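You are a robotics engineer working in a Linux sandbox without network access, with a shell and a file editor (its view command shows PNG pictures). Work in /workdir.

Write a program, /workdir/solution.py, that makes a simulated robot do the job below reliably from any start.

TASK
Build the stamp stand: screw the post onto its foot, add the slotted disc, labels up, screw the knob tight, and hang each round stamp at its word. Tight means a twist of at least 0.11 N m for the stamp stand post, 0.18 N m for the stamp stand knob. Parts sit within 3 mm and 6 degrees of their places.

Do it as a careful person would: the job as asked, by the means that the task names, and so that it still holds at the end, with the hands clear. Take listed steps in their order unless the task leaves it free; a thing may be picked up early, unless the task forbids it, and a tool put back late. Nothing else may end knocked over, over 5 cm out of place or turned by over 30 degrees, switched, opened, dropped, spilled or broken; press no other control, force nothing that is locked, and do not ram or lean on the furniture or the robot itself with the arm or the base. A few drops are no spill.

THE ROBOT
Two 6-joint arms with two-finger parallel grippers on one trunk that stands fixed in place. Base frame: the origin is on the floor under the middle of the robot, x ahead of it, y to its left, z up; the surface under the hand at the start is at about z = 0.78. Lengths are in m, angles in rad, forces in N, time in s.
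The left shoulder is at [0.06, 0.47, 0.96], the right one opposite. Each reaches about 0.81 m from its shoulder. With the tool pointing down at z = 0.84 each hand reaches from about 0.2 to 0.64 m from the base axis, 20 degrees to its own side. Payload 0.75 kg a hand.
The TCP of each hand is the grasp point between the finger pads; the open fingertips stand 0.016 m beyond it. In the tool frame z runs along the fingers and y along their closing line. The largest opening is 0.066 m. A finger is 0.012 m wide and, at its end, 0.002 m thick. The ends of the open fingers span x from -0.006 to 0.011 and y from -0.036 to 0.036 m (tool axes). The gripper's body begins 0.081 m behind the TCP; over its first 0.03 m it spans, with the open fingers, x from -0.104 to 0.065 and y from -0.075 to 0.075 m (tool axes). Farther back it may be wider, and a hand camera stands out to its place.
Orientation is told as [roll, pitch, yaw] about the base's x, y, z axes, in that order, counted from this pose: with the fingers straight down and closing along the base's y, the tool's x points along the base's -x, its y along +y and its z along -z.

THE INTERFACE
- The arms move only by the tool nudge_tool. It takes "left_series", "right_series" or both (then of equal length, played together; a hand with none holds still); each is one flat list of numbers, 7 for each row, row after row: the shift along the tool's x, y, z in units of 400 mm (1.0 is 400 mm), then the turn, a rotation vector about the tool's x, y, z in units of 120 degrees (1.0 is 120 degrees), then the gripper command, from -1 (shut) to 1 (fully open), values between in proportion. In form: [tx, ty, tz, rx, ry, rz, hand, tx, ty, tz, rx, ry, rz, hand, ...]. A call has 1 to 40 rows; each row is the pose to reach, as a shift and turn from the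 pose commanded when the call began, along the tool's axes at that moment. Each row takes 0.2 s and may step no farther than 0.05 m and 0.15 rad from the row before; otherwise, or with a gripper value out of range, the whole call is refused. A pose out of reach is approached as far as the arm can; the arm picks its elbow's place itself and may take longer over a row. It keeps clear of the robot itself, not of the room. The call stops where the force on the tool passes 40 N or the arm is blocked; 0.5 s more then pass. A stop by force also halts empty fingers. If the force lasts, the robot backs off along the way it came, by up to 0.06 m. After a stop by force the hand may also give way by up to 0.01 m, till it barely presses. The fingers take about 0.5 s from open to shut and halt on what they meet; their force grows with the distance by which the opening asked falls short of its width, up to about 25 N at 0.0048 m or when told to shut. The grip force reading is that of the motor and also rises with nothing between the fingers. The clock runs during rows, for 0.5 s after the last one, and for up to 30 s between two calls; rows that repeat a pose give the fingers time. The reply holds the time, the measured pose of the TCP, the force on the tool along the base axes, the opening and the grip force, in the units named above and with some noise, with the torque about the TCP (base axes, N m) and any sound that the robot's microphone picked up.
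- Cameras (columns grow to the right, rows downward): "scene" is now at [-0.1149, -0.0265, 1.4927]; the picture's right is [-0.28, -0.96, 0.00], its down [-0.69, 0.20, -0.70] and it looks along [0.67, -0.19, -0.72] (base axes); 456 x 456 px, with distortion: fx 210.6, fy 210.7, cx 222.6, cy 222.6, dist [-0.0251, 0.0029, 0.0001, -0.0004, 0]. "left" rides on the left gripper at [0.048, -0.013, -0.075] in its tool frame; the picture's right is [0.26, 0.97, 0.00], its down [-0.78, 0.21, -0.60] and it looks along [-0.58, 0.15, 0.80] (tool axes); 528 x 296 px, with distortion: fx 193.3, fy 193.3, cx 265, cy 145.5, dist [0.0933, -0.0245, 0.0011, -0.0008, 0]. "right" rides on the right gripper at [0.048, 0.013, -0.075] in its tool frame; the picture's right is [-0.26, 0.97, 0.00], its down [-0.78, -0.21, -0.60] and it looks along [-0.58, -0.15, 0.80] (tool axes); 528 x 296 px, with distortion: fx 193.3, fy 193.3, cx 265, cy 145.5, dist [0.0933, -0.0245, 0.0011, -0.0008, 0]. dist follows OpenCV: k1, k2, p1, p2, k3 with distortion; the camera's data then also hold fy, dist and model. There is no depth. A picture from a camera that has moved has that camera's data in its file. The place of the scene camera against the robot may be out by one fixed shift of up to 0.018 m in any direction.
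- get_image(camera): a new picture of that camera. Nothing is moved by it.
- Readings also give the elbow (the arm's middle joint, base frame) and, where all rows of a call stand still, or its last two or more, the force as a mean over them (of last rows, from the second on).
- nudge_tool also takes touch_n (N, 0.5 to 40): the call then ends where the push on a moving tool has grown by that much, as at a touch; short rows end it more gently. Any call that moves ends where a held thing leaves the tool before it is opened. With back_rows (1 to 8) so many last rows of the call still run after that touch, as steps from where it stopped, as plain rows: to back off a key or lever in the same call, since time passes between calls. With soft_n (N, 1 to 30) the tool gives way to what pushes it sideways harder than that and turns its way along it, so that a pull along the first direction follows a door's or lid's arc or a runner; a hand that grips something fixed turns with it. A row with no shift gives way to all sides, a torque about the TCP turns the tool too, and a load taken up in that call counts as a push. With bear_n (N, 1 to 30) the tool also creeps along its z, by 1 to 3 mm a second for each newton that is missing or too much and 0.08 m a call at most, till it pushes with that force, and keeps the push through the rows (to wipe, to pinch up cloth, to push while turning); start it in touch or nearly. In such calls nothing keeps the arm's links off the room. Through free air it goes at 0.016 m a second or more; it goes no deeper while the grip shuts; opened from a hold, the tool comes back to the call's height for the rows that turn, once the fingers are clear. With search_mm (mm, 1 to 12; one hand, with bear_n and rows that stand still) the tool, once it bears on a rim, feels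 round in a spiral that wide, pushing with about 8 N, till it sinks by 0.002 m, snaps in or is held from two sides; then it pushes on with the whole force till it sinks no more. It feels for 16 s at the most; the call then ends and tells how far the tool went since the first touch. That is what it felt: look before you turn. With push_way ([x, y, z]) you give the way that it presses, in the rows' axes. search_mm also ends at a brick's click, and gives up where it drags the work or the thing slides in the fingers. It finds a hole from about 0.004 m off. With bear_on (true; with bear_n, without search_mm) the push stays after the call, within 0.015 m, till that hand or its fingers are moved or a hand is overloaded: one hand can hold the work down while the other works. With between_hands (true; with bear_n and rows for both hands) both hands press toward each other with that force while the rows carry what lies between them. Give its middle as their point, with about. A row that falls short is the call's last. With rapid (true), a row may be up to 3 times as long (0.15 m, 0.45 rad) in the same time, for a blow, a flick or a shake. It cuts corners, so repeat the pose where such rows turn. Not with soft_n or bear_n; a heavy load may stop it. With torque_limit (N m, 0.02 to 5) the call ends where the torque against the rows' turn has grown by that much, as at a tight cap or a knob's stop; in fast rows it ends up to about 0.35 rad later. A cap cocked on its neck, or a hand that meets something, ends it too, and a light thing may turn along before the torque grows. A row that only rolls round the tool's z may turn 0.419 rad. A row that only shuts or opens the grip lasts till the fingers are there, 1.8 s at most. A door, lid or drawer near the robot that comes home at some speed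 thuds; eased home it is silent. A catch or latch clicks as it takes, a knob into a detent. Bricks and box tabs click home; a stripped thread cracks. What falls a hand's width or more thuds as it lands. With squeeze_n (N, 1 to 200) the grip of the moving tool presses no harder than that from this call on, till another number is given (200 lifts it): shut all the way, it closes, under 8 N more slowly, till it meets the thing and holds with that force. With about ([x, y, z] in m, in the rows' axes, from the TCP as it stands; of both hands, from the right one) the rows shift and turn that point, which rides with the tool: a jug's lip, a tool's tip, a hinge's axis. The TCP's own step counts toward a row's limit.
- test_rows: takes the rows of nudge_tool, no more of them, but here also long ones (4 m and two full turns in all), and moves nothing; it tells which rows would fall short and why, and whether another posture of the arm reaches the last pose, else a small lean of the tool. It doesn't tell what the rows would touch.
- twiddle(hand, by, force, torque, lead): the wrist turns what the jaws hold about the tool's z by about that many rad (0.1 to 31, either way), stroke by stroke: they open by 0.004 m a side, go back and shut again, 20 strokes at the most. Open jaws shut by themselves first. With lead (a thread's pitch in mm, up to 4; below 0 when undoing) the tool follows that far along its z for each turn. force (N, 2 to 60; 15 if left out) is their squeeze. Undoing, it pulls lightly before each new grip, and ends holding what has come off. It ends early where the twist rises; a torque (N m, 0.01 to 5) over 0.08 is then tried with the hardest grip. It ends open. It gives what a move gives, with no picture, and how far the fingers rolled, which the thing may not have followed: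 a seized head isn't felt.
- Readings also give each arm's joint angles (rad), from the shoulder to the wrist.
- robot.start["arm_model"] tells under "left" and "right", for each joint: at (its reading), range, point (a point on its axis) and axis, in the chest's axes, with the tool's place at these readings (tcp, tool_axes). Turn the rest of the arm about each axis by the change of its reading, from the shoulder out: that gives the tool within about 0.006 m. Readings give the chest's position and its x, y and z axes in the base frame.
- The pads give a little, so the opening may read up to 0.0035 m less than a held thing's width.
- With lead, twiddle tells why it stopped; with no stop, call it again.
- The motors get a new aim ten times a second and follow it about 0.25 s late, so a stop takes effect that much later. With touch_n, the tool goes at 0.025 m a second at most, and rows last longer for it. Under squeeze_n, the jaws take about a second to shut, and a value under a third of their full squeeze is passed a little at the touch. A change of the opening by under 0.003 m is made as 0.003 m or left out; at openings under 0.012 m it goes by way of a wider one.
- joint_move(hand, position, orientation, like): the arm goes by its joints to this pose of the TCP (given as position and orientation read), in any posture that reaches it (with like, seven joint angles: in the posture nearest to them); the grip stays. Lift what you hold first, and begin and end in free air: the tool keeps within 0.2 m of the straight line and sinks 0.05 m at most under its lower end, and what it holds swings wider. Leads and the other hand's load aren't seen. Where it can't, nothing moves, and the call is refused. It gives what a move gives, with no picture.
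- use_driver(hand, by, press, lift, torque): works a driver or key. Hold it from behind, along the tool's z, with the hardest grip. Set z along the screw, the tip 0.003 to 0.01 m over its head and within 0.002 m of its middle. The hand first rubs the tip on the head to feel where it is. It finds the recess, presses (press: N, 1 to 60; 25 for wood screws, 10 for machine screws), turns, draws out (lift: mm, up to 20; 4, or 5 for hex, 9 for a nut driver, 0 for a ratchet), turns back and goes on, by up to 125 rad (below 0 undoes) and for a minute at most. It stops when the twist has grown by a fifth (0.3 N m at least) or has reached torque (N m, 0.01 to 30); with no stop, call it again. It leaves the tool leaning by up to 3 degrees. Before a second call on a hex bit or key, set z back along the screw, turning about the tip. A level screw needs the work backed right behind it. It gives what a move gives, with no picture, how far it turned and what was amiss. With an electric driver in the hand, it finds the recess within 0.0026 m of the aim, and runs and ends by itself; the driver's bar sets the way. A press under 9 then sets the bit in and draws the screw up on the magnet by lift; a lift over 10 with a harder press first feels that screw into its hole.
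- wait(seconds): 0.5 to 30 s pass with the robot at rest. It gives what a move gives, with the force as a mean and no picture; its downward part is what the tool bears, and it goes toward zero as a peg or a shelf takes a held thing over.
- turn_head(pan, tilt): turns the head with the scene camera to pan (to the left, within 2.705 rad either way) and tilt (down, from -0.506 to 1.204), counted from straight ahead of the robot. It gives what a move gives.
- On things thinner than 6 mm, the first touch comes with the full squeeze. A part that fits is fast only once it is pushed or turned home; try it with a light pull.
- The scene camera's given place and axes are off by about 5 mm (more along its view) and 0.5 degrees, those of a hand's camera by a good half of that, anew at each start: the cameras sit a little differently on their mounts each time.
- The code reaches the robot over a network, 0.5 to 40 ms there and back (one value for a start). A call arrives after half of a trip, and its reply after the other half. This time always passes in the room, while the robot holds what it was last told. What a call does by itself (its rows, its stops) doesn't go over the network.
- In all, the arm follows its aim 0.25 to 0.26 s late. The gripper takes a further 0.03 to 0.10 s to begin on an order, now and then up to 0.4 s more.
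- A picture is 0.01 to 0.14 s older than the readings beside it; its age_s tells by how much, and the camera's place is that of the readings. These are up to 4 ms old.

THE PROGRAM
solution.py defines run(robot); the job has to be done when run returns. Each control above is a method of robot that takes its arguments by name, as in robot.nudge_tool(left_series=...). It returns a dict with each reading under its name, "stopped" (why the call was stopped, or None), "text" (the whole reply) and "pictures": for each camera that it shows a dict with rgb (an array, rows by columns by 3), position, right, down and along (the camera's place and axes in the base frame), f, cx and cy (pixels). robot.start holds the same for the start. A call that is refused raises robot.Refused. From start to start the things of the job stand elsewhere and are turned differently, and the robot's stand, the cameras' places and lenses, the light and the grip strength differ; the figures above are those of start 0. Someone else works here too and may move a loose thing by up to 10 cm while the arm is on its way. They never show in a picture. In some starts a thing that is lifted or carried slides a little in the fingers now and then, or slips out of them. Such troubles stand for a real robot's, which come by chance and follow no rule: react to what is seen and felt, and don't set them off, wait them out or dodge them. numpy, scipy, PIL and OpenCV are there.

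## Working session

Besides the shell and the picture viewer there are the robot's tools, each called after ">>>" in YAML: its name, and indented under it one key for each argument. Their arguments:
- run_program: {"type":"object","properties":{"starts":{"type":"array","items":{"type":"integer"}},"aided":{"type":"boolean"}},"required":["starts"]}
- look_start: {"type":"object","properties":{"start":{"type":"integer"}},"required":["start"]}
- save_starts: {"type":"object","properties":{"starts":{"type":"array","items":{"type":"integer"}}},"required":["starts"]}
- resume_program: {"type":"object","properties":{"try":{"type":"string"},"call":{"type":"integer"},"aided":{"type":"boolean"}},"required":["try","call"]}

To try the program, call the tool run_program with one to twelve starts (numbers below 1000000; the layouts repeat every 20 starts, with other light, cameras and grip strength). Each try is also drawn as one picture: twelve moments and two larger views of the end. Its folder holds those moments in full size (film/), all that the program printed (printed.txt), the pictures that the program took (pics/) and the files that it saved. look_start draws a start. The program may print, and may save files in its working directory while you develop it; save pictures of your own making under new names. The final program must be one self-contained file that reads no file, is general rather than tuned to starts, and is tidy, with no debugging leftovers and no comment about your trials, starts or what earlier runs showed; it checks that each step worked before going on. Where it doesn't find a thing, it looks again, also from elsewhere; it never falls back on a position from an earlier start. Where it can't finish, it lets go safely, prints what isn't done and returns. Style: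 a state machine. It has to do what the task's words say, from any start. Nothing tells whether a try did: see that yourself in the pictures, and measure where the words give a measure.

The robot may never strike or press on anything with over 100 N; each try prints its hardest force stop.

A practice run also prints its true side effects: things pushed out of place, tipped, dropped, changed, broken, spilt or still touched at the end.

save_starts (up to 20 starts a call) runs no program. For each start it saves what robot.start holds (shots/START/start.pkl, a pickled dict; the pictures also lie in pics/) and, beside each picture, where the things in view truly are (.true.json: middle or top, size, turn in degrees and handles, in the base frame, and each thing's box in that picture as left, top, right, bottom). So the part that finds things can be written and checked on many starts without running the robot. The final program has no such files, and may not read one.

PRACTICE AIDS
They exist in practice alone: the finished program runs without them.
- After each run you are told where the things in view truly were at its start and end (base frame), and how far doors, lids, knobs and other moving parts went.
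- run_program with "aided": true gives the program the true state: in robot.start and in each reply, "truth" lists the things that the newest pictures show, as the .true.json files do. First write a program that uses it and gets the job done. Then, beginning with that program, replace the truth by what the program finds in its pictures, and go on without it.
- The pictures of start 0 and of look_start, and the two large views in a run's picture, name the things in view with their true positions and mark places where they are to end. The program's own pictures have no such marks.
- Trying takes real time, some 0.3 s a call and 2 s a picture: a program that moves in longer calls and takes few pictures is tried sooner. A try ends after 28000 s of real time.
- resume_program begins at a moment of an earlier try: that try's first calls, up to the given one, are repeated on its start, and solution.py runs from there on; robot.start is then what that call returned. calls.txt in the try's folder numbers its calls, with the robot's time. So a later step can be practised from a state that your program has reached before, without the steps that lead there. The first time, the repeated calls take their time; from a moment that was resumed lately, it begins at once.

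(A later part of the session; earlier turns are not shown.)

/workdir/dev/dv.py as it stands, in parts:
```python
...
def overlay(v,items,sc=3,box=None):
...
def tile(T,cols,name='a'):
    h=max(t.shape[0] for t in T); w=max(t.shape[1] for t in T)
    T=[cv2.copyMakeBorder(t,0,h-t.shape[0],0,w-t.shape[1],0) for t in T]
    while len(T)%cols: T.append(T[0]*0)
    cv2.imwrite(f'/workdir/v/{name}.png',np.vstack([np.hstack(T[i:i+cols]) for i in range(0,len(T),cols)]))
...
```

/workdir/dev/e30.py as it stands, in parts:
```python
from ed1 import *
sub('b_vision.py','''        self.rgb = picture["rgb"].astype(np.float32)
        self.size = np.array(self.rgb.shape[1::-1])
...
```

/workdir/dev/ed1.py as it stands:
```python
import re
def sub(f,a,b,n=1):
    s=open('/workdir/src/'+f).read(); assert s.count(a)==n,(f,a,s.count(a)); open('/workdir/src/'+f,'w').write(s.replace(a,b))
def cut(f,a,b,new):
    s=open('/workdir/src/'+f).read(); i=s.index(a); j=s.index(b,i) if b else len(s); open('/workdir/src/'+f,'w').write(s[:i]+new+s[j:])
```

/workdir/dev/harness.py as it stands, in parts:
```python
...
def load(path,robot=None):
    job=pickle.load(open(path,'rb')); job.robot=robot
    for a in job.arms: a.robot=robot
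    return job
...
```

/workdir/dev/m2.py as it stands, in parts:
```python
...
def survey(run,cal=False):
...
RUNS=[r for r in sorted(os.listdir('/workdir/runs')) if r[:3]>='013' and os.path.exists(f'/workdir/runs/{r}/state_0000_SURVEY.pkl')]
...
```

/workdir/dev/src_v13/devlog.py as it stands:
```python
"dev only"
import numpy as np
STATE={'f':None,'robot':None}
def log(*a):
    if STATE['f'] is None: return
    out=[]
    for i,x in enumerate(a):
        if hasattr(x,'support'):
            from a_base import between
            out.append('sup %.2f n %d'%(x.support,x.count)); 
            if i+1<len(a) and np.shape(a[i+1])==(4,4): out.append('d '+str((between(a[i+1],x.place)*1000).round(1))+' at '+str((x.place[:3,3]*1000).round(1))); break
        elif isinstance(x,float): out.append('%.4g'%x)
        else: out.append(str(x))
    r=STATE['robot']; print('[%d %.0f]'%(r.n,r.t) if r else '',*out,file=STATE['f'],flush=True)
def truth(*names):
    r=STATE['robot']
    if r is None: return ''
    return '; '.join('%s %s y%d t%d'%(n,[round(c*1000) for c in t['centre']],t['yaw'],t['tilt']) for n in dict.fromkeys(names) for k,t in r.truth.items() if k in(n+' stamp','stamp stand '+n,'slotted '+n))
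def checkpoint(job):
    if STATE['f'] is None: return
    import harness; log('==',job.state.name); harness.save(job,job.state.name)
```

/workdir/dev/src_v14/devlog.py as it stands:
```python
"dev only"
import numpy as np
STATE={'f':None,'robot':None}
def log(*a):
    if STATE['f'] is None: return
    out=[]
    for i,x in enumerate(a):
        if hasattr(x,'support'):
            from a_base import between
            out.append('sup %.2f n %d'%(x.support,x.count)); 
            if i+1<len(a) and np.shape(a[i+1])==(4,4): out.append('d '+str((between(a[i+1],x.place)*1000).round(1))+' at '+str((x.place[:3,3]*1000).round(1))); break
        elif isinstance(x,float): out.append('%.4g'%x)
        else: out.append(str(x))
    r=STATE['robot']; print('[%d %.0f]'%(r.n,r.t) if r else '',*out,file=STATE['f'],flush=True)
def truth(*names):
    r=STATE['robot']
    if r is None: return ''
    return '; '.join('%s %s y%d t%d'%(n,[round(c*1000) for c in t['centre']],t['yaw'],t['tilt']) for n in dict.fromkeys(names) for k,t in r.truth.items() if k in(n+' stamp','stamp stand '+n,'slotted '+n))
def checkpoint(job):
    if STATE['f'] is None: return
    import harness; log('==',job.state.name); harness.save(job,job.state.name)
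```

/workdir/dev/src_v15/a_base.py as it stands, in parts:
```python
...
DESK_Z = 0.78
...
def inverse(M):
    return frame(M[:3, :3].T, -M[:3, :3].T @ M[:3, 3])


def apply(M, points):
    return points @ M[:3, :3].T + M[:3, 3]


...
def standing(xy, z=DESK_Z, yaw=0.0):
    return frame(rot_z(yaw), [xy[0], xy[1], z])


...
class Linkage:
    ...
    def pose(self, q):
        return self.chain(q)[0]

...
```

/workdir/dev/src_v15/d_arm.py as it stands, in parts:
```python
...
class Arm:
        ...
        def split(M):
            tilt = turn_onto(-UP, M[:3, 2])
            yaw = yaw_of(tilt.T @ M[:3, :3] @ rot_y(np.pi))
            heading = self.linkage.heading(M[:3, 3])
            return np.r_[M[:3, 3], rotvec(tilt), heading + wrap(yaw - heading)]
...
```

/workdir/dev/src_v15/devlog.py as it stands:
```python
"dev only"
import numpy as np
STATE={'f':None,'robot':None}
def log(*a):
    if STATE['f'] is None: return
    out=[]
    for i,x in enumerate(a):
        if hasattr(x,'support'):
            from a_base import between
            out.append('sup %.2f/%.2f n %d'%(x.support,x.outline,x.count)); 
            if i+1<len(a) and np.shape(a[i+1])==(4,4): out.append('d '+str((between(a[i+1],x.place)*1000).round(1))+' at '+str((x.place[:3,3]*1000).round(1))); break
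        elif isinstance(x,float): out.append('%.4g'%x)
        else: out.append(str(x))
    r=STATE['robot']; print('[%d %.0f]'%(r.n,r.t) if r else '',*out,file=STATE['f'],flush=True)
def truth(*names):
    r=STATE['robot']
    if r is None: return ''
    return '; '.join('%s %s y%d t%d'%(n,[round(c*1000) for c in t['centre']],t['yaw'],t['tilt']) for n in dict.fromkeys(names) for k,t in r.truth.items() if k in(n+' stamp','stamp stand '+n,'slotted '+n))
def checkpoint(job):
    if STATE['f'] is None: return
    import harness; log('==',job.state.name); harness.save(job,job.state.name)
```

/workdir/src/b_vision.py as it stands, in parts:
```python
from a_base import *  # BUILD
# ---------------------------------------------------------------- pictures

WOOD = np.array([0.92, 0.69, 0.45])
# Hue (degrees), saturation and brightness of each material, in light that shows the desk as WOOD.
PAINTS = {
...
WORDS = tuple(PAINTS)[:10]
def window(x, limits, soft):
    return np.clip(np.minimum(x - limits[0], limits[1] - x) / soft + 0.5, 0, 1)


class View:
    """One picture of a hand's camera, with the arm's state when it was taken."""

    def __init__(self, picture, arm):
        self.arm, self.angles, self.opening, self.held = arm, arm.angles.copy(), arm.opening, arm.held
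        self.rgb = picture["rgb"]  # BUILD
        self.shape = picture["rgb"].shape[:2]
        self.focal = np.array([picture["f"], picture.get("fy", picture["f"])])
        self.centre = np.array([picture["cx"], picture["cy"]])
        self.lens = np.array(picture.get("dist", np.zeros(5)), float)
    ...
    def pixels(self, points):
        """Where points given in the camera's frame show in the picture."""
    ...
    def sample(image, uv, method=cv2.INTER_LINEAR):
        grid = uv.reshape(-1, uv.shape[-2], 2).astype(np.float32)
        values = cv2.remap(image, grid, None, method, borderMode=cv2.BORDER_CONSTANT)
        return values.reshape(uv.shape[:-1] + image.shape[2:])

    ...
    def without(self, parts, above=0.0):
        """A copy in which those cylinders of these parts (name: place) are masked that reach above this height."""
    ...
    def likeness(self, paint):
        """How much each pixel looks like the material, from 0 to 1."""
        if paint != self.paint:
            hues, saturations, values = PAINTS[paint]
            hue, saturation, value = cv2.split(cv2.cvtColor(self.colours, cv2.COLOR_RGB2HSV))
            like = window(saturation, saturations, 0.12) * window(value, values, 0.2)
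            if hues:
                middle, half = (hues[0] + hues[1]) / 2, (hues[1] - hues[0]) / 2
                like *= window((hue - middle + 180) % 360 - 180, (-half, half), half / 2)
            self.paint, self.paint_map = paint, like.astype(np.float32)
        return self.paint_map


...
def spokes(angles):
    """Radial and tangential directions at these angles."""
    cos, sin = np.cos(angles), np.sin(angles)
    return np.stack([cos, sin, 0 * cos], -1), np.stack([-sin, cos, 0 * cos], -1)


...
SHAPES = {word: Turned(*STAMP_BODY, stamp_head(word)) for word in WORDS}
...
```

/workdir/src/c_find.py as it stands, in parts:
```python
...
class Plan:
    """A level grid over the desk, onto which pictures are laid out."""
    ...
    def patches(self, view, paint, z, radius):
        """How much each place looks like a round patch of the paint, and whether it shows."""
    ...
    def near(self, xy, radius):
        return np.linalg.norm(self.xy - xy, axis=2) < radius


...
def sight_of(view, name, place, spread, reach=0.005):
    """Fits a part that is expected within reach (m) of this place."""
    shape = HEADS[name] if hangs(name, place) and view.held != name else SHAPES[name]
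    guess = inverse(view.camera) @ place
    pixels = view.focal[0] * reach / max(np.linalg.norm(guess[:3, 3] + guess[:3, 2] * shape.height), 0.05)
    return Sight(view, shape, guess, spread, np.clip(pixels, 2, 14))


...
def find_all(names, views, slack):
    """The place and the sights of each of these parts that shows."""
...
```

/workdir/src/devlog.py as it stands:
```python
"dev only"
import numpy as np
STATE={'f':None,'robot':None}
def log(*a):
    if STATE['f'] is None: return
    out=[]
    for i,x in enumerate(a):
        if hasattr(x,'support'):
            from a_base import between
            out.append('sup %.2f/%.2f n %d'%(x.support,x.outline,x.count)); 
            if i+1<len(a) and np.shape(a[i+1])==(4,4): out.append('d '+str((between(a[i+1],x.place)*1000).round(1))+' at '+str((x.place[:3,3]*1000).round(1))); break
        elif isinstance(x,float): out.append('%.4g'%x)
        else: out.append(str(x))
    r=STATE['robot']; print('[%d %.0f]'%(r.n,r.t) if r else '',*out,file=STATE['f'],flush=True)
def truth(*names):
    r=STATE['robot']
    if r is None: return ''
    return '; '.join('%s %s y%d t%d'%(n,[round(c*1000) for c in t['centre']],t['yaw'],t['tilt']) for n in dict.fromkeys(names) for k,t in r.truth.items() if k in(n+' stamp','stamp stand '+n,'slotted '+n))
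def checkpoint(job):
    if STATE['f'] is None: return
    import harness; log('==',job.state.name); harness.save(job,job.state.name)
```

```bash
cd /workdir/dev; cat > m3.py <<'E'
from m2 import *
from dv import tile,overlay
rows=collections.defaultdict(list); T=[]
for run in RUNS:
    if not os.path.exists(f'surv/{run}.pkl'): continue
    job,V,TR=survey(run)
    P=dict(job.places)
    for w in WORDS:
        if w not in P:
            off=np.mean([P[n][:2,3]-TR[n]['centre'][:2] for n in P],0); P[w]=standing(np.array(TR[w]['centre'][:2])+off)
    for w in WORDS:
        got=[]
        for v in V:
            s=sight_of(v.without({k:p for k,p in P.items() if k!=w},0.84),w,P[w],UPRIGHT,0.004)
            if not s.count or s.shown<0.9 or s.outline<0.7: continue
            out=spokes(np.arange(12)*np.pi/6)[0]
            top=v.sample(v.colours,v.pixels(apply(s.pose,out*0.006+UP*0.0694)))
            eye=inverse(s.pose)[:3,3]; b=np.arctan2(eye[1],eye[0]); 
            hs=lambda c:cv2.cvtColor(c.reshape(-1,1,3).astype(np.float32),cv2.COLOR_RGB2HSV).reshape(-1,3)
            t=np.median(hs(top),0); sd=None
            if np.hypot(eye[0],eye[1])>0.5*eye[2]:
                sd=hs(v.sample(v.colours,v.pixels(apply(s.pose,spokes(b+np.array([-.6,0,.6]))[0]*0.0106+UP*0.06))))
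            ring=hs(v.sample(v.colours,v.pixels(apply(s.pose,out*0.03))))
            rows[w].append((run,t,sd,np.median(ring,0),v.arm.side)); got.append((v,s))
        if w=='rush':
            R=[r for r in rows[w] if r[0]==run]
            print(run,'top',np.min([r[1] for r in R],0),np.max([r[1] for r in R],0),'side',np.percentile(np.vstack([r[2] for r in R if r[2] is not None]),[10,90],axis=0).ravel(),'wood',np.median([r[3] for r in R],0),flush=True)
            v,s=max(got,key=lambda x:-np.linalg.norm(x[1].pose[:3,3])); c=v.pixels(apply(s.pose,UP[None]*0.04))[0]
            T.append(overlay(v,[],3,(c[0]-35,c[1]-35,c[0]+35,c[1]+35)))
pickle.dump(dict(rows),open('heads.pkl','wb'))
for w,R in rows.items():
    t=np.array([r[1] for r in R]); sd=np.vstack([r[2] for r in R if r[2] is not None])
    if w=='void':
        for x in(t,sd): x[:,0]=(x[:,0]+180)%360-180
    print(w,'top',np.percentile(t,[2,50,98],axis=0).T.ravel(),'side',np.percentile(sd,[3,50,97],axis=0).T.ravel())
tile(T,6)
E
rm -f ../v/a.png; python3 m3.py
```

```text
013_start14 top [23.5   0.56  1.29] [24.92  0.71  1.4 ] side [24.84  0.84  0.81 25.86  0.87  1.13] wood [30.08  0.49  0.99]
013_start9 top [23.3   0.59  1.21] [24.84  0.74  1.29] side [23.49  0.84  0.78 24.92  0.86  1.03] wood [30.34  0.51  0.94]
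014_start14 top [23.46  0.57  1.3 ] [25.22  0.71  1.39] side [24.71  0.84  0.81 25.81  0.87  1.14] wood [29.73  0.49  0.98]
014_start15 top [22.99  0.47  1.12] [27.96  0.72  1.32] side [21.89  0.79  0.72 25.5   0.85  1.01] wood [30.5  0.5  1. ]
014_start22 top [17.83  0.29  1.04] [25.19  0.78  1.63] side [24.67  0.85  0.63 25.78  0.87  0.9 ] wood [24.79  0.26  1.13]
014_start25 top [22.49  0.38  1.14] [29.76  0.7   1.24] side [23.57  0.82  0.74 25.17  0.87  1.04] wood [30.44  0.52  0.94]
014_start31 top [22.78  0.35  1.19] [26.04  0.74  1.46] side [23.28  0.86  0.74 25.4   0.9   1.07] wood [29.99  0.48  0.94]
014_start6 top [21.19  0.29  1.2 ] [26.64  0.74  1.58] side [24.39  0.86  0.69 25.56  0.91  1.01] wood [29.22  0.44  0.98]
015_start14 top [23.88  0.59  1.29] [24.97  0.71  1.39] side [24.66  0.84  0.82 25.71  0.88  1.14] wood [30.04  0.49  0.98]
015_start40 top [26.26  0.15  1.16] [35.72  0.63  1.19] side [22.62  0.85  0.71 25.59  0.9   1.04] wood [30.09  0.48  0.98]
015_start41 top [22.28  0.49  1.19] [25.21  0.71  1.51] side [24.54  0.85  0.78 25.97  0.87  1.07] wood [30.75  0.45  0.97]
015_start43 top [25.12  0.68  1.33] [25.13  0.69  1.34] side [24.11  0.85  0.73 25.78  0.87  1.05] wood [30.72  0.49  0.97]
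015_start47 top [23.68  0.7   1.11] [27.63  0.74  1.23] side [25.46  0.84  0.92 26.67  0.86  1.15] wood [30.36  0.52  0.9 ]
015_start48 top [24.2   0.47  1.19] [31.7   0.74  1.3 ] side [23.15  0.84  0.77 25.13  0.86  1.02] wood [30.45  0.52  0.95]
015_start50 top [22.79  0.35  1.18] [29.32  0.74  1.36] side [25.23  0.85  0.81 26.06  0.87  1.1 ] wood [29.95  0.5   0.94]Traceback (most recent call last):
  File "/workdir/dev/m3.py", line 27, in <module>
    print(run,'top',np.min([r[1] for r in R],0),np.max([r[1] for r in R],0),'side',np.percentile(np.vstack([r[2] for r in R if r[2] is not None]),[10,90],axis=0).ravel(),'wood',np.median([r[3] for r in R],0),flush=True)
                                                                                                 ~~~~~~~~~^^^^^^^^^^^^^^^^^^^^^^^^^^^^^^^^^^^^^^^
    return _nx.concatenate(arrs, 0, dtype=dtype, casting=casting)
           ~~~~~~~~~~~~~~~^^^^^^^^^^^^^^^^^^^^^^^^^^^^^^^^^^^^^^^
ValueError: need at least one array to concatenate
```

View /workdir/v/a.png

```text
The path /workdir/v/a.png does not exist. Please provide a valid path.
```

```bash
cd /workdir/dev; sed -i 's/np.vstack(\[r\[2\] for r in R if r\[2\] is not None\]),\[10,90\]/np.vstack([r[2] for r in R if r[2] is not None]+[np.zeros((1,3))]),[30,90]/' m3.py; sed -i "s/print(run,'top'/print(run,'light',np.median([v.arm.light for v in V],0),'top'/" m3.py; rm -f ../v/a.png; python3 m3.py | cut -c1-200 | awk '/^01/{print $1,$2,$3,$4,$5,$6; next}{print}'
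```

```text
013_start14 light [181.52 175.36 164.44] top
013_start9 light [197.83 198.55 193.33] top
014_start14 light [182.61 175.36 164.44] top
014_start15 light [215.22 227.54 226.67] top
014_start22 light [184.78 181.16 162.22] top
014_start25 light [214.13 227.54 211.11] top
014_start31 light [173.91 173.91 164.44] top
014_start6 light [181.52 172.46 155.56] top
015_start14 light [182.61 175.36 164.44] top
015_start40 light [211.96 202.9 182.22] top
015_start41 light [195.65 202.9 191.11] top
015_start43 light [191.3 191.3 173.33] top
015_start47 light [201.09 198.55 180. ]
015_start48 light [208.7 208.7 200. ]
015_start50 light [207.61 197.1 173.33] top
015_start52 light [185.87 178.26 166.67] top
015_start56 light [203.26 210.14 202.22] top
015_start57 light [195.65 182.61 162.22] top
void top [ -7.37   2.7  150.8    0.26   0.52   0.7    0.8    1.13   1.34] side [ 5.51 11.06 15.19  0.75  0.82  0.87  0.48  0.57  0.79]
rush top [19.22 24.52 31.67  0.28  0.64  0.76  1.1   1.29  1.54] side [22.3  24.85 26.12  0.8   0.86  0.9   0.67  0.9   1.16]
due top [46.27 49.57 62.6   0.31  0.66  0.77  0.98  1.19  1.39] side [37.6  44.04 46.73  0.78  0.82  0.9   0.63  0.87  1.19]
posted top [119.94 130.19 144.55   0.15   0.4    0.49   0.61   0.83   1.11] side [ 67.43  99.3  124.87   0.41   0.47   0.59   0.3    0.41   0.6 ]
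sent top [172.93 179.19 185.41   0.22   0.51   0.64   0.74   0.97   1.27] side [100.85 168.   176.43   0.3    0.5    0.62   0.35   0.54   0.77]
copy top [222.33 224.   227.14   0.38   0.56   0.65   0.77   0.95   1.23] side [224.29 227.23 254.68   0.22   0.55   0.63   0.31   0.59   0.81]
audit top [263.34 269.53 276.07   0.24   0.43   0.53   0.64   0.88   1.17] side [275.86 330.48 354.88   0.4    0.46   0.55   0.3    0.36   0.53]
draft top [292.83 336.22 345.52   0.13   0.31   0.37   1.08   1.31   1.5 ] side [  3.54 344.85 356.25   0.37   0.42   0.61   0.65   0.92   1.21]
final top [ 17.57 229.   347.72   0.02   0.05   0.15   1.08   1.35   1.67] side [16.47 29.16 31.69  0.11  0.4   0.5   0.65  0.76  1.01]
credit top [ 10.07  28.16 332.85   0.03   0.07   0.16   0.22   0.47   0.82] side [24.27 29.25 32.05  0.41  0.63  0.75  0.19  0.24  0.29]
```

View /workdir/v/a.png

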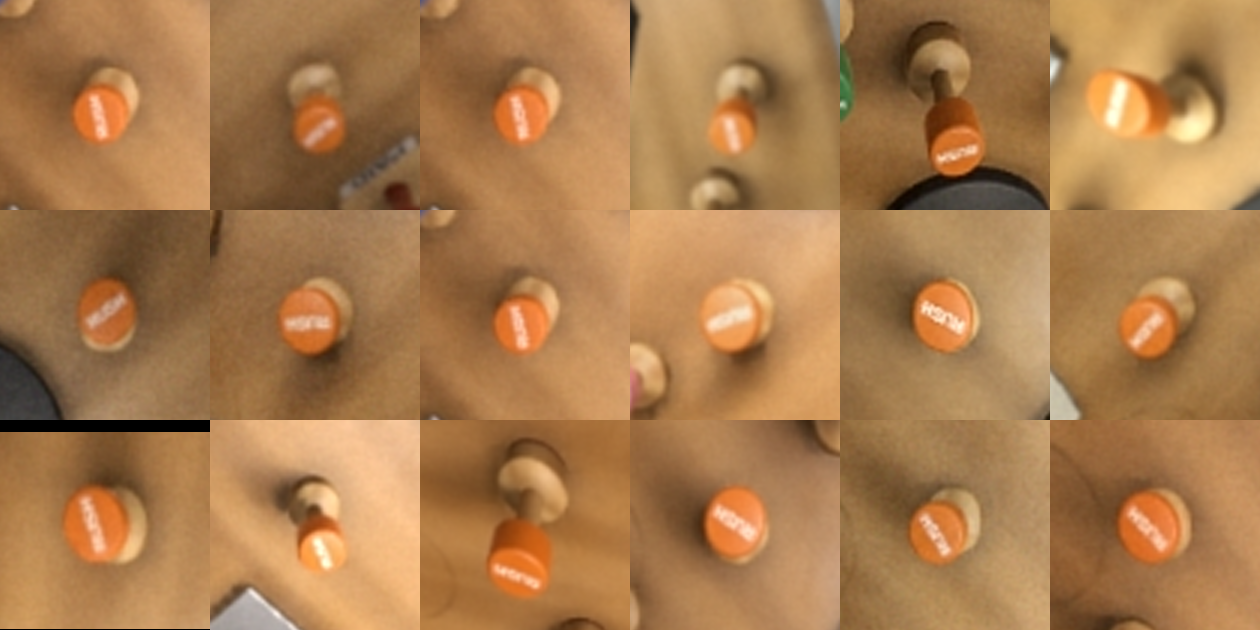

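```bash
cd /workdir/dev; cat > e31.py <<'E'
from ed1 import *
cut('b_vision.py','# Hue (degrees)','WORDS = ','''# Ranges of hue (degrees), saturation and brightness of each material, in light that shows the desk as WOOD.
PAINTS = {
    "void": [((-14, 11), (0.28, 2), (0.3, 9))],
    "rush": [((13, 28), (0.3, 2), (1.12, 9)), ((14, 33), (0.58, 2), (1.02, 9)), ((16, 30), (0.72, 2), (0.5, 9))],
    "due": [((43, 62), (0.4, 2), (0.3, 9)), ((38, 68), (0.62, 2), (0.6, 9))],
    "posted": [((95, 160), (0.15, 2), (0.2, 9))],
    "sent": [((165, 197), (0.25, 2), (0.2, 9))],
    "copy": [((210, 238), (0.3, 2), (0.2, 9))],
    "audit": [((248, 292), (0.22, 2), (0.2, 9))],
    "draft": [((305, 348), (0.14, 0.6), (0.7, 9)), ((290, 352), (0.1, 0.4), (1.05, 9))],
    "final": [(None, (-1, 0.2), (1.02, 9))],
    "credit": [(None, (-1, 0.27), (-1, 0.98))],
    "black": [(None, (-1, 0.27), (-1, 0.85))],
    "steel": [(None, (-1, 0.27), (0.3, 9))],
    "plate": [(None, (-1, 0.18), (0.65, 9))],
    "finger": [(None, (-1, 2), (-1, 0.42))],
}
''')
cut('b_vision.py','        if paint != self.paint:','\n\n# ------','''        if paint != self.paint:
            hsv = cv2.split(cv2.cvtColor(self.colours, cv2.COLOR_RGB2HSV))
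            self.paint, self.paint_map = paint, np.max([within(hsv, *ranges) for ranges in PAINTS[paint]], axis=0)
        return self.paint_map
''')
sub('b_vision.py','''class View:
''','''def within(hsv, hues, saturations, values):
    """How well each pixel keeps within these ranges, from 0 to 1."""
    like = window(hsv[1], saturations, 0.12) * window(hsv[2], values, 0.2)
    if hues:
        middle, half = (hues[0] + hues[1]) / 2, (hues[1] - hues[0]) / 2
        like *= window((hsv[0] - middle + 180) % 360 - 180, (-half, half), half / 2)
    return like.astype(np.float32)


class View:
''')
E
python3 e31.py; grep -n '"wood"' ../src/*.py
cat > m4.py <<'E'
"merits of find_all on the calibrated surveys, with the pictures' gain changed"
from m2 import *
import m2,b_vision
gain=float(sys.argv[1]); init=View.__init__
def init2(s,p,arm): p=dict(p); p['rgb']=np.clip(p['rgb']*gain,0,255).astype(np.uint8); init(s,p,arm)
View.__init__=init2
M=[]
for run in RUNS[int(sys.argv[2])::int(sys.argv[3])]:
    if not os.path.exists(f'surv/{run}.pkl'): continue
    job,V,T=survey(run); F=find_all(tuple(FACES),V,0.004)
    L=[l.split() for l in devlog.STATE['f'].getvalue().split('\n') if ' find ' in l][-14:]
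    bad=[n for n in FACES if n not in F or np.linalg.norm(F[n][0][:2,3]-T[n]['centre'][:2])>0.015]
    print(run[:12].ljust(12),'red %3d-%3d'%(min(0.92*v.arm.light[0] for v in V),max(np.median(v.rgb[...,0][:200]) for v in V)),' '.join('%s %.2f'%(l[3][:3],float(l[4])) for l in L),bad,flush=True)
E
(OMP_NUM_THREADS=1 python3 m4.py 1.0 0 1 > m4a.txt 2>&1 &) ; OMP_NUM_THREADS=1 python3 m4.py 1.12 0 1 > m4b.txt 2>&1; sleep 15; cat m4a.txt; echo; cat m4b.txt
```

```text
013_start14  red 161-174 dis 0.71 foo 0.84 voi 0.79 rus 0.75 due 0.82 pos 0.77 sen 0.78 cop 0.79 aud 0.80 dra 0.71 fin 0.82 cre 0.73 pos 0.73 kno 0.74 []
013_start9   red 173-170 dis 0.85 foo 0.86 voi 0.75 rus 0.66 due 0.78 pos 0.73 sen 0.70 cop 0.70 aud 0.71 dra 0.64 fin 0.73 cre 0.70 pos 0.73 kno 0.79 []
014_start14  red 160-174 dis 0.74 foo 0.84 voi 0.77 rus 0.73 due 0.82 pos 0.78 sen 0.79 cop 0.79 aud 0.80 dra 0.69 fin 0.80 cre 0.77 pos 0.75 kno 0.74 []
014_start15  red 198-189 dis 0.70 foo 0.85 voi 0.77 rus 0.66 due 0.71 pos 0.76 sen 0.73 cop 0.63 aud 0.75 dra 0.63 fin 0.72 cre 0.80 pos 0.79 kno 0.78 []
014_start22  red 162-173 dis 0.88 foo 0.82 voi 0.78 rus 0.78 due 0.75 pos 0.76 sen 0.74 cop 0.78 aud 0.75 dra 0.70 fin 0.80 cre 0.72 pos 0.66 kno 0.81 []
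014_start25  red 197-209 dis 0.80 foo 0.80 voi 0.68 rus 0.65 due 0.82 pos 0.66 sen 0.70 cop 0.66 aud 0.78 dra 0.60 fin 0.70 cre 0.74 pos 0.69 kno 0.73 []
014_start31  red 160-181 dis 0.85 foo 0.77 voi 0.85 rus 0.77 due 0.78 pos 0.74 sen 0.73 cop 0.76 aud 0.75 dra 0.68 fin 0.73 cre 0.73 pos 0.82 kno 0.85 []
014_start6   red 167-168 dis 0.74 foo 0.84 voi 0.81 rus 0.71 due 0.79 pos 0.78 sen 0.75 cop 0.78 aud 0.77 dra 0.70 fin 0.72 cre 0.71 pos 0.72 kno 0.79 []
015_start14  red 161-174 dis 0.80 foo 0.84 voi 0.75 rus 0.77 due 0.83 pos 0.78 sen 0.77 cop 0.79 aud 0.80 dra 0.72 fin 0.80 cre 0.72 pos 0.74 kno 0.75 []
015_start40  red 195-186 dis 0.84 foo 0.82 voi 0.75 rus 0.50 due 0.80 pos 0.71 sen 0.77 cop 0.74 aud 0.75 dra 0.64 fin 0.74 cre 0.69 pos 0.83 kno 0.74 []
015_start41  red 170-154 dis 0.85 foo 0.84 voi 0.78 rus 0.73 due 0.81 pos 0.79 sen 0.68 cop 0.79 aud 0.78 dra 0.73 fin 0.69 cre 0.73 pos 0.78 kno 0.83 []
015_start43  red 170-163 dis 0.88 foo 0.82 voi 0.82 rus 0.64 due 0.79 pos 0.75 sen 0.74 cop 0.73 aud 0.71 dra 0.72 fin 0.75 cre 0.70 pos 0.79 kno 0.75 []
015_start47  red 185-200 dis 0.85 foo 0.78 voi 0.78 rus 0.69 due 0.64 pos 0.74 sen 0.75 cop 0.71 aud 0.69 dra 0.69 fin 0.75 cre 0.72 pos 0.72 kno 0.82 []
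015_start48  red 166-169 dis 0.86 foo 0.85 voi 0.78 rus 0.66 due 0.79 pos 0.77 sen 0.71 cop 0.72 aud 0.77 dra 0.60 fin 0.75 cre 0.66 pos 0.61 kno 0.80 []
015_start50  red 164-170 dis 0.87 foo 0.88 voi 0.75 rus 0.70 due 0.71 pos 0.78 sen 0.77 cop 0.71 aud 0.79 dra 0.73 fin 0.75 cre 0.67 pos 0.67 kno 0.81 []
015_start52  red 169-172 dis 0.88 foo 0.86 voi 0.81 rus 0.70 due 0.75 pos 0.78 sen 0.70 cop 0.78 aud 0.77 dra 0.65 fin 0.73 cre 0.74 pos 0.82 kno 0.76 []
015_start56  red 187-210 dis 0.78 foo 0.81 voi 0.83 rus 0.73 due 0.75 pos 0.75 sen 0.76 cop 0.78 aud 0.80 dra 0.72 fin 0.78 cre 0.77 pos 0.77 kno 0.78 []
015_start57  red 166-150 dis 0.86 foo 0.83 voi 0.82 rus 0.75 due 0.83 pos 0.74 sen 0.72 cop 0.73 aud 0.79 dra 0.66 fin 0.72 cre 0.75 pos 0.72 kno 0.82 []

013_start14  red 180-194 dis 0.71 foo 0.84 voi 0.78 rus 0.72 due 0.80 pos 0.77 sen 0.78 cop 0.79 aud 0.80 dra 0.70 fin 0.82 cre 0.73 pos 0.73 kno 0.74 []
013_start9   red 193-190 dis 0.85 foo 0.85 voi 0.76 rus 0.66 due 0.78 pos 0.73 sen 0.70 cop 0.71 aud 0.71 dra 0.65 fin 0.72 cre 0.70 pos 0.73 kno 0.79 []
014_start14  red 179-194 dis 0.74 foo 0.84 voi 0.77 rus 0.71 due 0.79 pos 0.78 sen 0.79 cop 0.79 aud 0.80 dra 0.72 fin 0.79 cre 0.77 pos 0.75 kno 0.74 []
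014_start15  red 220-211 dis 0.70 foo 0.85 voi 0.74 rus 0.45 due 0.69 pos 0.76 sen 0.72 cop 0.63 aud 0.75 dra 0.58 fin 0.65 cre 0.80 pos 0.80 kno 0.78 []
014_start22  red 180-193 dis 0.88 foo 0.82 voi 0.77 rus 0.78 due 0.75 pos 0.78 sen 0.75 cop 0.78 aud 0.76 dra 0.71 fin 0.80 cre 0.71 pos 0.65 kno 0.81 []
014_start25  red 218-234 dis 0.80 foo 0.81 voi 0.69 rus 0.44 due 0.64 pos 0.64 sen 0.69 cop 0.67 aud 0.77 dra 0.59 fin 0.62 cre 0.73 pos 0.70 kno 0.73 []
014_start31  red 178-202 dis 0.85 foo 0.77 voi 0.85 rus 0.77 due 0.78 pos 0.73 sen 0.74 cop 0.77 aud 0.75 dra 0.67 fin 0.72 cre 0.73 pos 0.82 kno 0.85 []
014_start6   red 187-188 dis 0.73 foo 0.84 voi 0.79 rus 0.66 due 0.76 pos 0.78 sen 0.76 cop 0.78 aud 0.77 dra 0.70 fin 0.72 cre 0.71 pos 0.72 kno 0.79 []
015_start14  red 180-194 dis 0.80 foo 0.84 voi 0.74 rus 0.76 due 0.80 pos 0.78 sen 0.77 cop 0.78 aud 0.79 dra 0.73 fin 0.80 cre 0.72 pos 0.74 kno 0.75 []
015_start40  red 218-208 dis 0.81 foo 0.82 voi 0.71 rus 0.37 due 0.75 pos 0.72 sen 0.77 cop 0.73 aud 0.75 dra 0.59 fin 0.72 cre 0.70 pos 0.82 kno 0.75 ['rush']
015_start41  red 190-172 dis 0.85 foo 0.85 voi 0.78 rus 0.76 due 0.77 pos 0.79 sen 0.69 cop 0.80 aud 0.78 dra 0.73 fin 0.70 cre 0.72 pos 0.79 kno 0.83 []
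015_start43  red 190-182 dis 0.88 foo 0.82 voi 0.79 rus 0.66 due 0.74 pos 0.75 sen 0.73 cop 0.72 aud 0.70 dra 0.69 fin 0.75 cre 0.70 pos 0.79 kno 0.75 []
015_start47  red 207-224 dis 0.85 foo 0.78 voi 0.77 rus 0.56 due 0.61 pos 0.74 sen 0.76 cop 0.70 aud 0.69 dra 0.54 fin 0.75 cre 0.72 pos 0.74 kno 0.82 []
015_start48  red 185-189 dis 0.83 foo 0.85 voi 0.73 rus 0.55 due 0.75 pos 0.77 sen 0.72 cop 0.73 aud 0.77 dra 0.47 fin 0.75 cre 0.66 pos 0.58 kno 0.80 []
015_start50  red 183-190 dis 0.87 foo 0.89 voi 0.69 rus 0.74 due 0.64 pos 0.79 sen 0.78 cop 0.71 aud 0.78 dra 0.71 fin 0.68 cre 0.67 pos 0.67 kno 0.81 []
015_start52  red 189-192 dis 0.89 foo 0.86 voi 0.79 rus 0.71 due 0.73 pos 0.78 sen 0.70 cop 0.78 aud 0.77 dra 0.65 fin 0.73 cre 0.74 pos 0.82 kno 0.76 []
015_start56  red 209-235 dis 0.76 foo 0.81 voi 0.78 rus 0.71 due 0.66 pos 0.74 sen 0.75 cop 0.78 aud 0.80 dra 0.59 fin 0.73 cre 0.77 pos 0.78 kno 0.78 []
015_start57  red 184-168 dis 0.86 foo 0.84 voi 0.80 rus 0.67 due 0.81 pos 0.74 sen 0.72 cop 0.72 aud 0.79 dra 0.62 fin 0.72 cre 0.75 pos 0.72 kno 0.82 []
```

```bash
cd /workdir/dev; python3 - <<'E'
from ed1 import *
sub('b_vision.py','((290, 352), (0.1, 0.4), (1.05, 9))','((300, 352), (0.14, 0.4), (1.05, 9))')
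E
cat > m5.py <<'E'
"features of true and false candidates"
from m2 import *
gain=float(sys.argv[1]); init=View.__init__
def init2(s,p,arm): p=dict(p); p['rgb']=np.clip(p['rgb']*gain,0,255).astype(np.uint8); init(s,p,arm)
View.__init__=init2
def cands(name,views,plan,taken,slack=0.004,base=DESK_Z,n=4):
    paint, height, radius = FACES[name]
    maps = [plan.patches(view, paint, base + height, radius) for view in views]
    size = 2 * int(slack / plan.CELL) + 1
    votes = sum(cv2.blur(cv2.dilate(score, np.ones((size, size))), (size, size)) * shows for score, shows in maps)
    votes = votes / (sum(shows * 1.0 for _, shows in maps) + 0.5)
    for middle, extent in taken: votes[plan.near(middle, extent)] = 0
    out=[]
    for _ in range(n):
        peak = np.unravel_index(votes.argmax(), votes.shape)
        if votes[peak]<0.04: break
        around = plan.near(plan.xy[peak], 1.5 * slack + 0.002); F=[]
        for view, (score, shows) in zip(views, maps):
            if shows[peak]:
                cell = np.unravel_index((score * around).argmax(), score.shape)
                place = standing(plan.xy[cell if score[cell]>0.1 else peak], base)
                s=sight_of(view, name, place, UPRIGHT, 0.004 + radius / 12)
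                F.append((s.outline,s.support,score[cell],s.count,*s.place[:2,3]))
        out.append((plan.xy[peak],votes[peak],np.array(F)))
        votes[plan.near(plan.xy[peak], radius + slack + 0.01)] = 0
    return out
D=[]
for run in RUNS[int(sys.argv[2])::int(sys.argv[3])]:
    if not os.path.exists(f'surv/{run}.pkl'): continue
    job,V,T=survey(run); plan=Plan(); off=np.mean([job.places[n][:2,3]-T[n]['centre'][:2] for n in job.places],0)
    for name in (*WORDS,'post','knob'):
        taken=[(np.array(T[n]['centre'][:2])+off,SHAPES[n].radius+0.008) for n in SHAPES if n!=name]
        for xy,v,F in cands(name,V,plan,taken): D.append((run,name,np.linalg.norm(xy-off-T[name]['centre'][:2])<0.012,xy,v,F))
pickle.dump(D,open(f'cands_{gain}.pkl','wb'))
E
(OMP_NUM_THREADS=1 python3 m5.py 1.0 0 1 > m4a.txt 2>&1 &) ; OMP_NUM_THREADS=1 python3 m5.py 1.15 0 1 > m4b.txt 2>&1; sleep 25; cat m4a.txt m4b.txt
cat > m6.py <<'E'
import pickle,numpy as np
np.set_printoptions(precision=2,suppress=True,linewidth=200)
D=pickle.load(open('cands_1.0.pkl','rb'))+pickle.load(open('cands_1.15.pkl','rb'))
def old(F): return (F[:,1]*np.minimum(1,.3+F[:,2])*(F[:,2]>.1)).sum()/(len(F)+.3)
def a(F): return ((F[:,0]+F[:,1])/2*np.minimum(1,.5+F[:,2])*(F[:,2]>.05)).sum()/(len(F)+.3)
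def b(F): return (F[:,0]).sum()/(len(F)+.3)
def c(F): return (F[:,0]**2*np.minimum(1,.6+F[:,2])).sum()/(len(F)+.3)
for f in(old,a,b,c):
    for grp in(('post','knob'),None):
        S=[d for d in D if (d[1] in('post','knob'))==bool(grp)]
        t=sorted((round(f(d[5]),2),d[1]) for d in S if d[2]); n=sorted(((round(f(d[5]),2),d[1],len(d[5])) for d in S if not d[2]),reverse=True)
        print(f.__name__,len(t),len(n),'true',[(float(x[0]),x[1]) for x in t[:6]],'\n   false',[(float(x[0]),*x[1:]) for x in n[:6]])
print(sorted((round(float(d[4]),2),d[1]) for d in D if d[2])[:8])
E
python3 m6.py
```

```text
old 72 216 true [(0.58, 'post'), (0.61, 'post'), (0.65, 'post'), (0.66, 'post'), (0.66, 'post'), (0.67, 'post')] 
   false [(0.44, 'knob', 2), (0.44, 'knob', 2), (0.44, 'knob', 2), (0.44, 'knob', 2), (0.42, 'knob', 2), (0.42, 'knob', 2)]
old 360 915 true [(0.3, 'rush'), (0.4, 'draft'), (0.42, 'rush'), (0.44, 'draft'), (0.44, 'rush'), (0.5, 'draft')] 
   false [(0.51, 'void', 3), (0.5, 'void', 4), (0.5, 'void', 4), (0.5, 'void', 3), (0.48, 'void', 4), (0.47, 'void', 4)]
a 72 216 true [(0.68, 'post'), (0.7, 'post'), (0.72, 'post'), (0.72, 'post'), (0.73, 'post'), (0.73, 'post')] 
   false [(0.6, 'knob', 2), (0.6, 'knob', 2), (0.59, 'knob', 2), (0.59, 'knob', 2), (0.59, 'knob', 2), (0.58, 'knob', 2)]
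a 360 915 true [(0.47, 'rush'), (0.48, 'rush'), (0.54, 'rush'), (0.58, 'draft'), (0.59, 'draft'), (0.61, 'draft')] 
   false [(0.52, 'void', 3), (0.51, 'void', 4), (0.51, 'void', 4), (0.51, 'void', 3), (0.5, 'void', 4), (0.5, 'due', 1)]
b 72 216 true [(0.73, 'post'), (0.73, 'post'), (0.73, 'post'), (0.73, 'post'), (0.74, 'post'), (0.74, 'post')] 
   false [(0.75, 'knob', 2), (0.75, 'knob', 2), (0.74, 'knob', 2), (0.73, 'knob', 2), (0.73, 'knob', 2), (0.72, 'knob', 2)]
b 360 915 true [(0.49, 'rush'), (0.63, 'rush'), (0.64, 'due'), (0.64, 'due'), (0.65, 'rush'), (0.66, 'rush')] 
   false [(0.53, 'void', 3), (0.53, 'void', 3), (0.52, 'void', 4), (0.52, 'void', 4), (0.51, 'void', 4), (0.5, 'void', 4)]
c 72 216 true [(0.57, 'post'), (0.57, 'post'), (0.58, 'post'), (0.58, 'post'), (0.59, 'post'), (0.59, 'post')] 
   false [(0.65, 'knob', 2), (0.65, 'knob', 2), (0.64, 'knob', 2), (0.63, 'knob', 2), (0.62, 'knob', 2), (0.6, 'knob', 2)]
c 360 915 true [(0.3, 'rush'), (0.42, 'rush'), (0.44, 'due'), (0.44, 'rush'), (0.45, 'due'), (0.47, 'rush')] 
   false [(0.32, 'void', 3), (0.32, 'due', 1), (0.31, 'void', 3), (0.3, 'due', 1), (0.29, 'void', 4), (0.29, 'void', 4)]
[(0.2, 'rush'), (0.36, 'draft'), (0.36, 'rush'), (0.36, 'rush'), (0.37, 'draft'), (0.4, 'rush'), (0.44, 'rush'), (0.45, 'draft')]
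```

```bash
cd /workdir/dev; cat > m7.py <<'E'
from m2 import *
from dv import tile,overlay
D=pickle.load(open('cands_1.0.pkl','rb'))
def a(F): return ((F[:,0]+F[:,1])/2*np.minimum(1,.5+F[:,2])*(F[:,2]>.05)).sum()/(len(F)+.3)
S=sorted((d for d in D if not d[2] and a(d[5])>0.36),key=lambda d:-a(d[5])); seen=collections.Counter(); T=[]
for run,name,_,xy,vote,F in S:
    lay=int(run.split('start')[1])%20
    if seen[name]>=4 or seen[name,lay]: continue
    seen[name]+=1; seen[name,lay]+=1
    job,V,TR=survey(run); ss=[sight_of(v,name,standing(xy),UPRIGHT,0.005) for v in V]; s=max((s for s in ss if s.count and s.shown>.8),key=lambda s:s.outline)
    c=s.view.pixels(apply(s.pose,UP[None]*0.03))[0]; T.append(overlay(s.view,[s],3,(c[0]-40,c[1]-40,c[0]+40,c[1]+40)))
    near=min(TR,key=lambda k:np.linalg.norm(np.array(TR[k]['centre'][:2])-xy))
    print(run,name,xy,'%.2f'%a(F),F[:,:3].round(2).tolist(),near,TR[near]['size'], 'back %.3f'%job.room.back)
tile(T,5)
E
rm -f ../v/a.png; python3 m7.py
```

```text
014_start25 knob [ 0.63 -0.42] 0.60 [[0.87, 0.5, 0.81], [0.86, 0.52, 0.9]] rubber [0.06, 0.03, 0.075] back 0.531
015_start14 knob [ 0.57 -0.47] 0.59 [[0.95, 0.56, 0.68], [0.73, 0.46, 0.95]] rubber [0.06, 0.03, 0.075] back 0.471
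015_start41 void [ 0.54 -0.31] 0.51 [[0.53, 0.49, 0.88], [0.63, 0.62, 0.94], [0.57, 0.54, 0.85]] rubber [0.06, 0.03, 0.075] back 0.456
014_start31 void [ 0.54 -0.26] 0.51 [[0.55, 0.53, 0.87], [0.59, 0.57, 0.97], [0.55, 0.54, 0.89], [0.55, 0.52, 0.92]] rubber [0.06, 0.03, 0.075] back 0.480
014_start6 void [ 0.54 -0.26] 0.49 [[0.45, 0.41, 0.89], [0.66, 0.62, 0.97], [0.58, 0.54, 0.89], [0.48, 0.45, 0.94]] rubber [0.06, 0.03, 0.075] back 0.482
015_start52 void [ 0.54 -0.26] 0.48 [[0.54, 0.51, 0.89], [0.63, 0.6, 0.96], [0.5, 0.47, 0.87], [0.46, 0.43, 0.93]] rubber [0.06, 0.03, 0.075] back 0.465
015_start57 due [ 0.64 -0.36] 0.48 [[0.62, 0.62, 0.59]] rubber [0.06, 0.03, 0.075] back 0.476
015_start41 credit [ 0.54 -0.38] 0.45 [[0.4, 0.39, 1.0], [0.59, 0.48, 0.94], [0.61, 0.53, 0.94], [0.45, 0.38, 0.99]] rubber [0.06, 0.03, 0.075] back 0.456Traceback (most recent call last):
  File "/workdir/dev/m7.py", line 13, in <module>
    print(run,name,xy,'%.2f'%a(F),F[:,:3].round(2).tolist(),near,TR[near]['size'], 'back %.3f'%job.room.back)
                                                                 ~~~~~~~~^^^^^^^^
KeyError: 'size'
```

View /workdir/v/a.png

```text
The path /workdir/v/a.png does not exist. Please provide a valid path.
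```

```bash
cd /workdir/dev; sed -i "s/TR\[near\]\['size'\]/TR[near].get('size')/" m7.py; rm -f ../v/a.png; python3 m7.py | cut -c1-40,130-
```

```text
014_start25 knob [ 0.63 -0.42] 0.60 [[0.
015_start14 knob [ 0.57 -0.47] 0.59 [[0.
015_start41 void [ 0.54 -0.31] 0.51 [[0.0.456
014_start31 void [ 0.54 -0.26] 0.51 [[0., 0.03, 0.075] back 0.480
014_start6 void [ 0.54 -0.26] 0.49 [[0.4 0.03, 0.075] back 0.482
015_start52 void [ 0.54 -0.26] 0.48 [[0.0.03, 0.075] back 0.465
015_start57 due [ 0.64 -0.36] 0.48 [[0.6
015_start41 credit [ 0.54 -0.38] 0.45 [[, 0.03, 0.075] back 0.456
014_start31 knob [ 0.65 -0.13] 0.44 [[0.0.480
014_start6 final [ 0.63 -0.27] 0.44 [[0.
014_start6 credit [ 0.54 -0.34] 0.43 [[00.92]] rubber [0.06, 0.03, 0.075] back 0.482
015_start48 credit [ 0.61 -0.15] 0.43 [[
015_start52 final [ 0.63 -0.27] 0.42 [[0
014_start31 final [ 0.64 -0.28] 0.42 [[0
015_start41 knob [0.59 0.17] 0.41 [[0.430.456
014_start22 due [ 0.58 -0.5 ] 0.40 [[0.5back 0.527
015_start50 credit [ 0.61 -0.2 ] 0.40 [[
015_start47 post [ 0.61 -0.25] 0.40 [[0.
014_start6 due [ 0.54 -0.53] 0.39 [[0.43 back 0.482
015_start40 due [ 0.62 -0.38] 0.39 [[0.5
013_start14 post [ 0.65 -0.36] 0.38 [[0.
015_start40 final [ 0.59 -0.14] 0.37 [[0
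015_start41 post [ 0.65 -0.29] 0.36 [[0.
```

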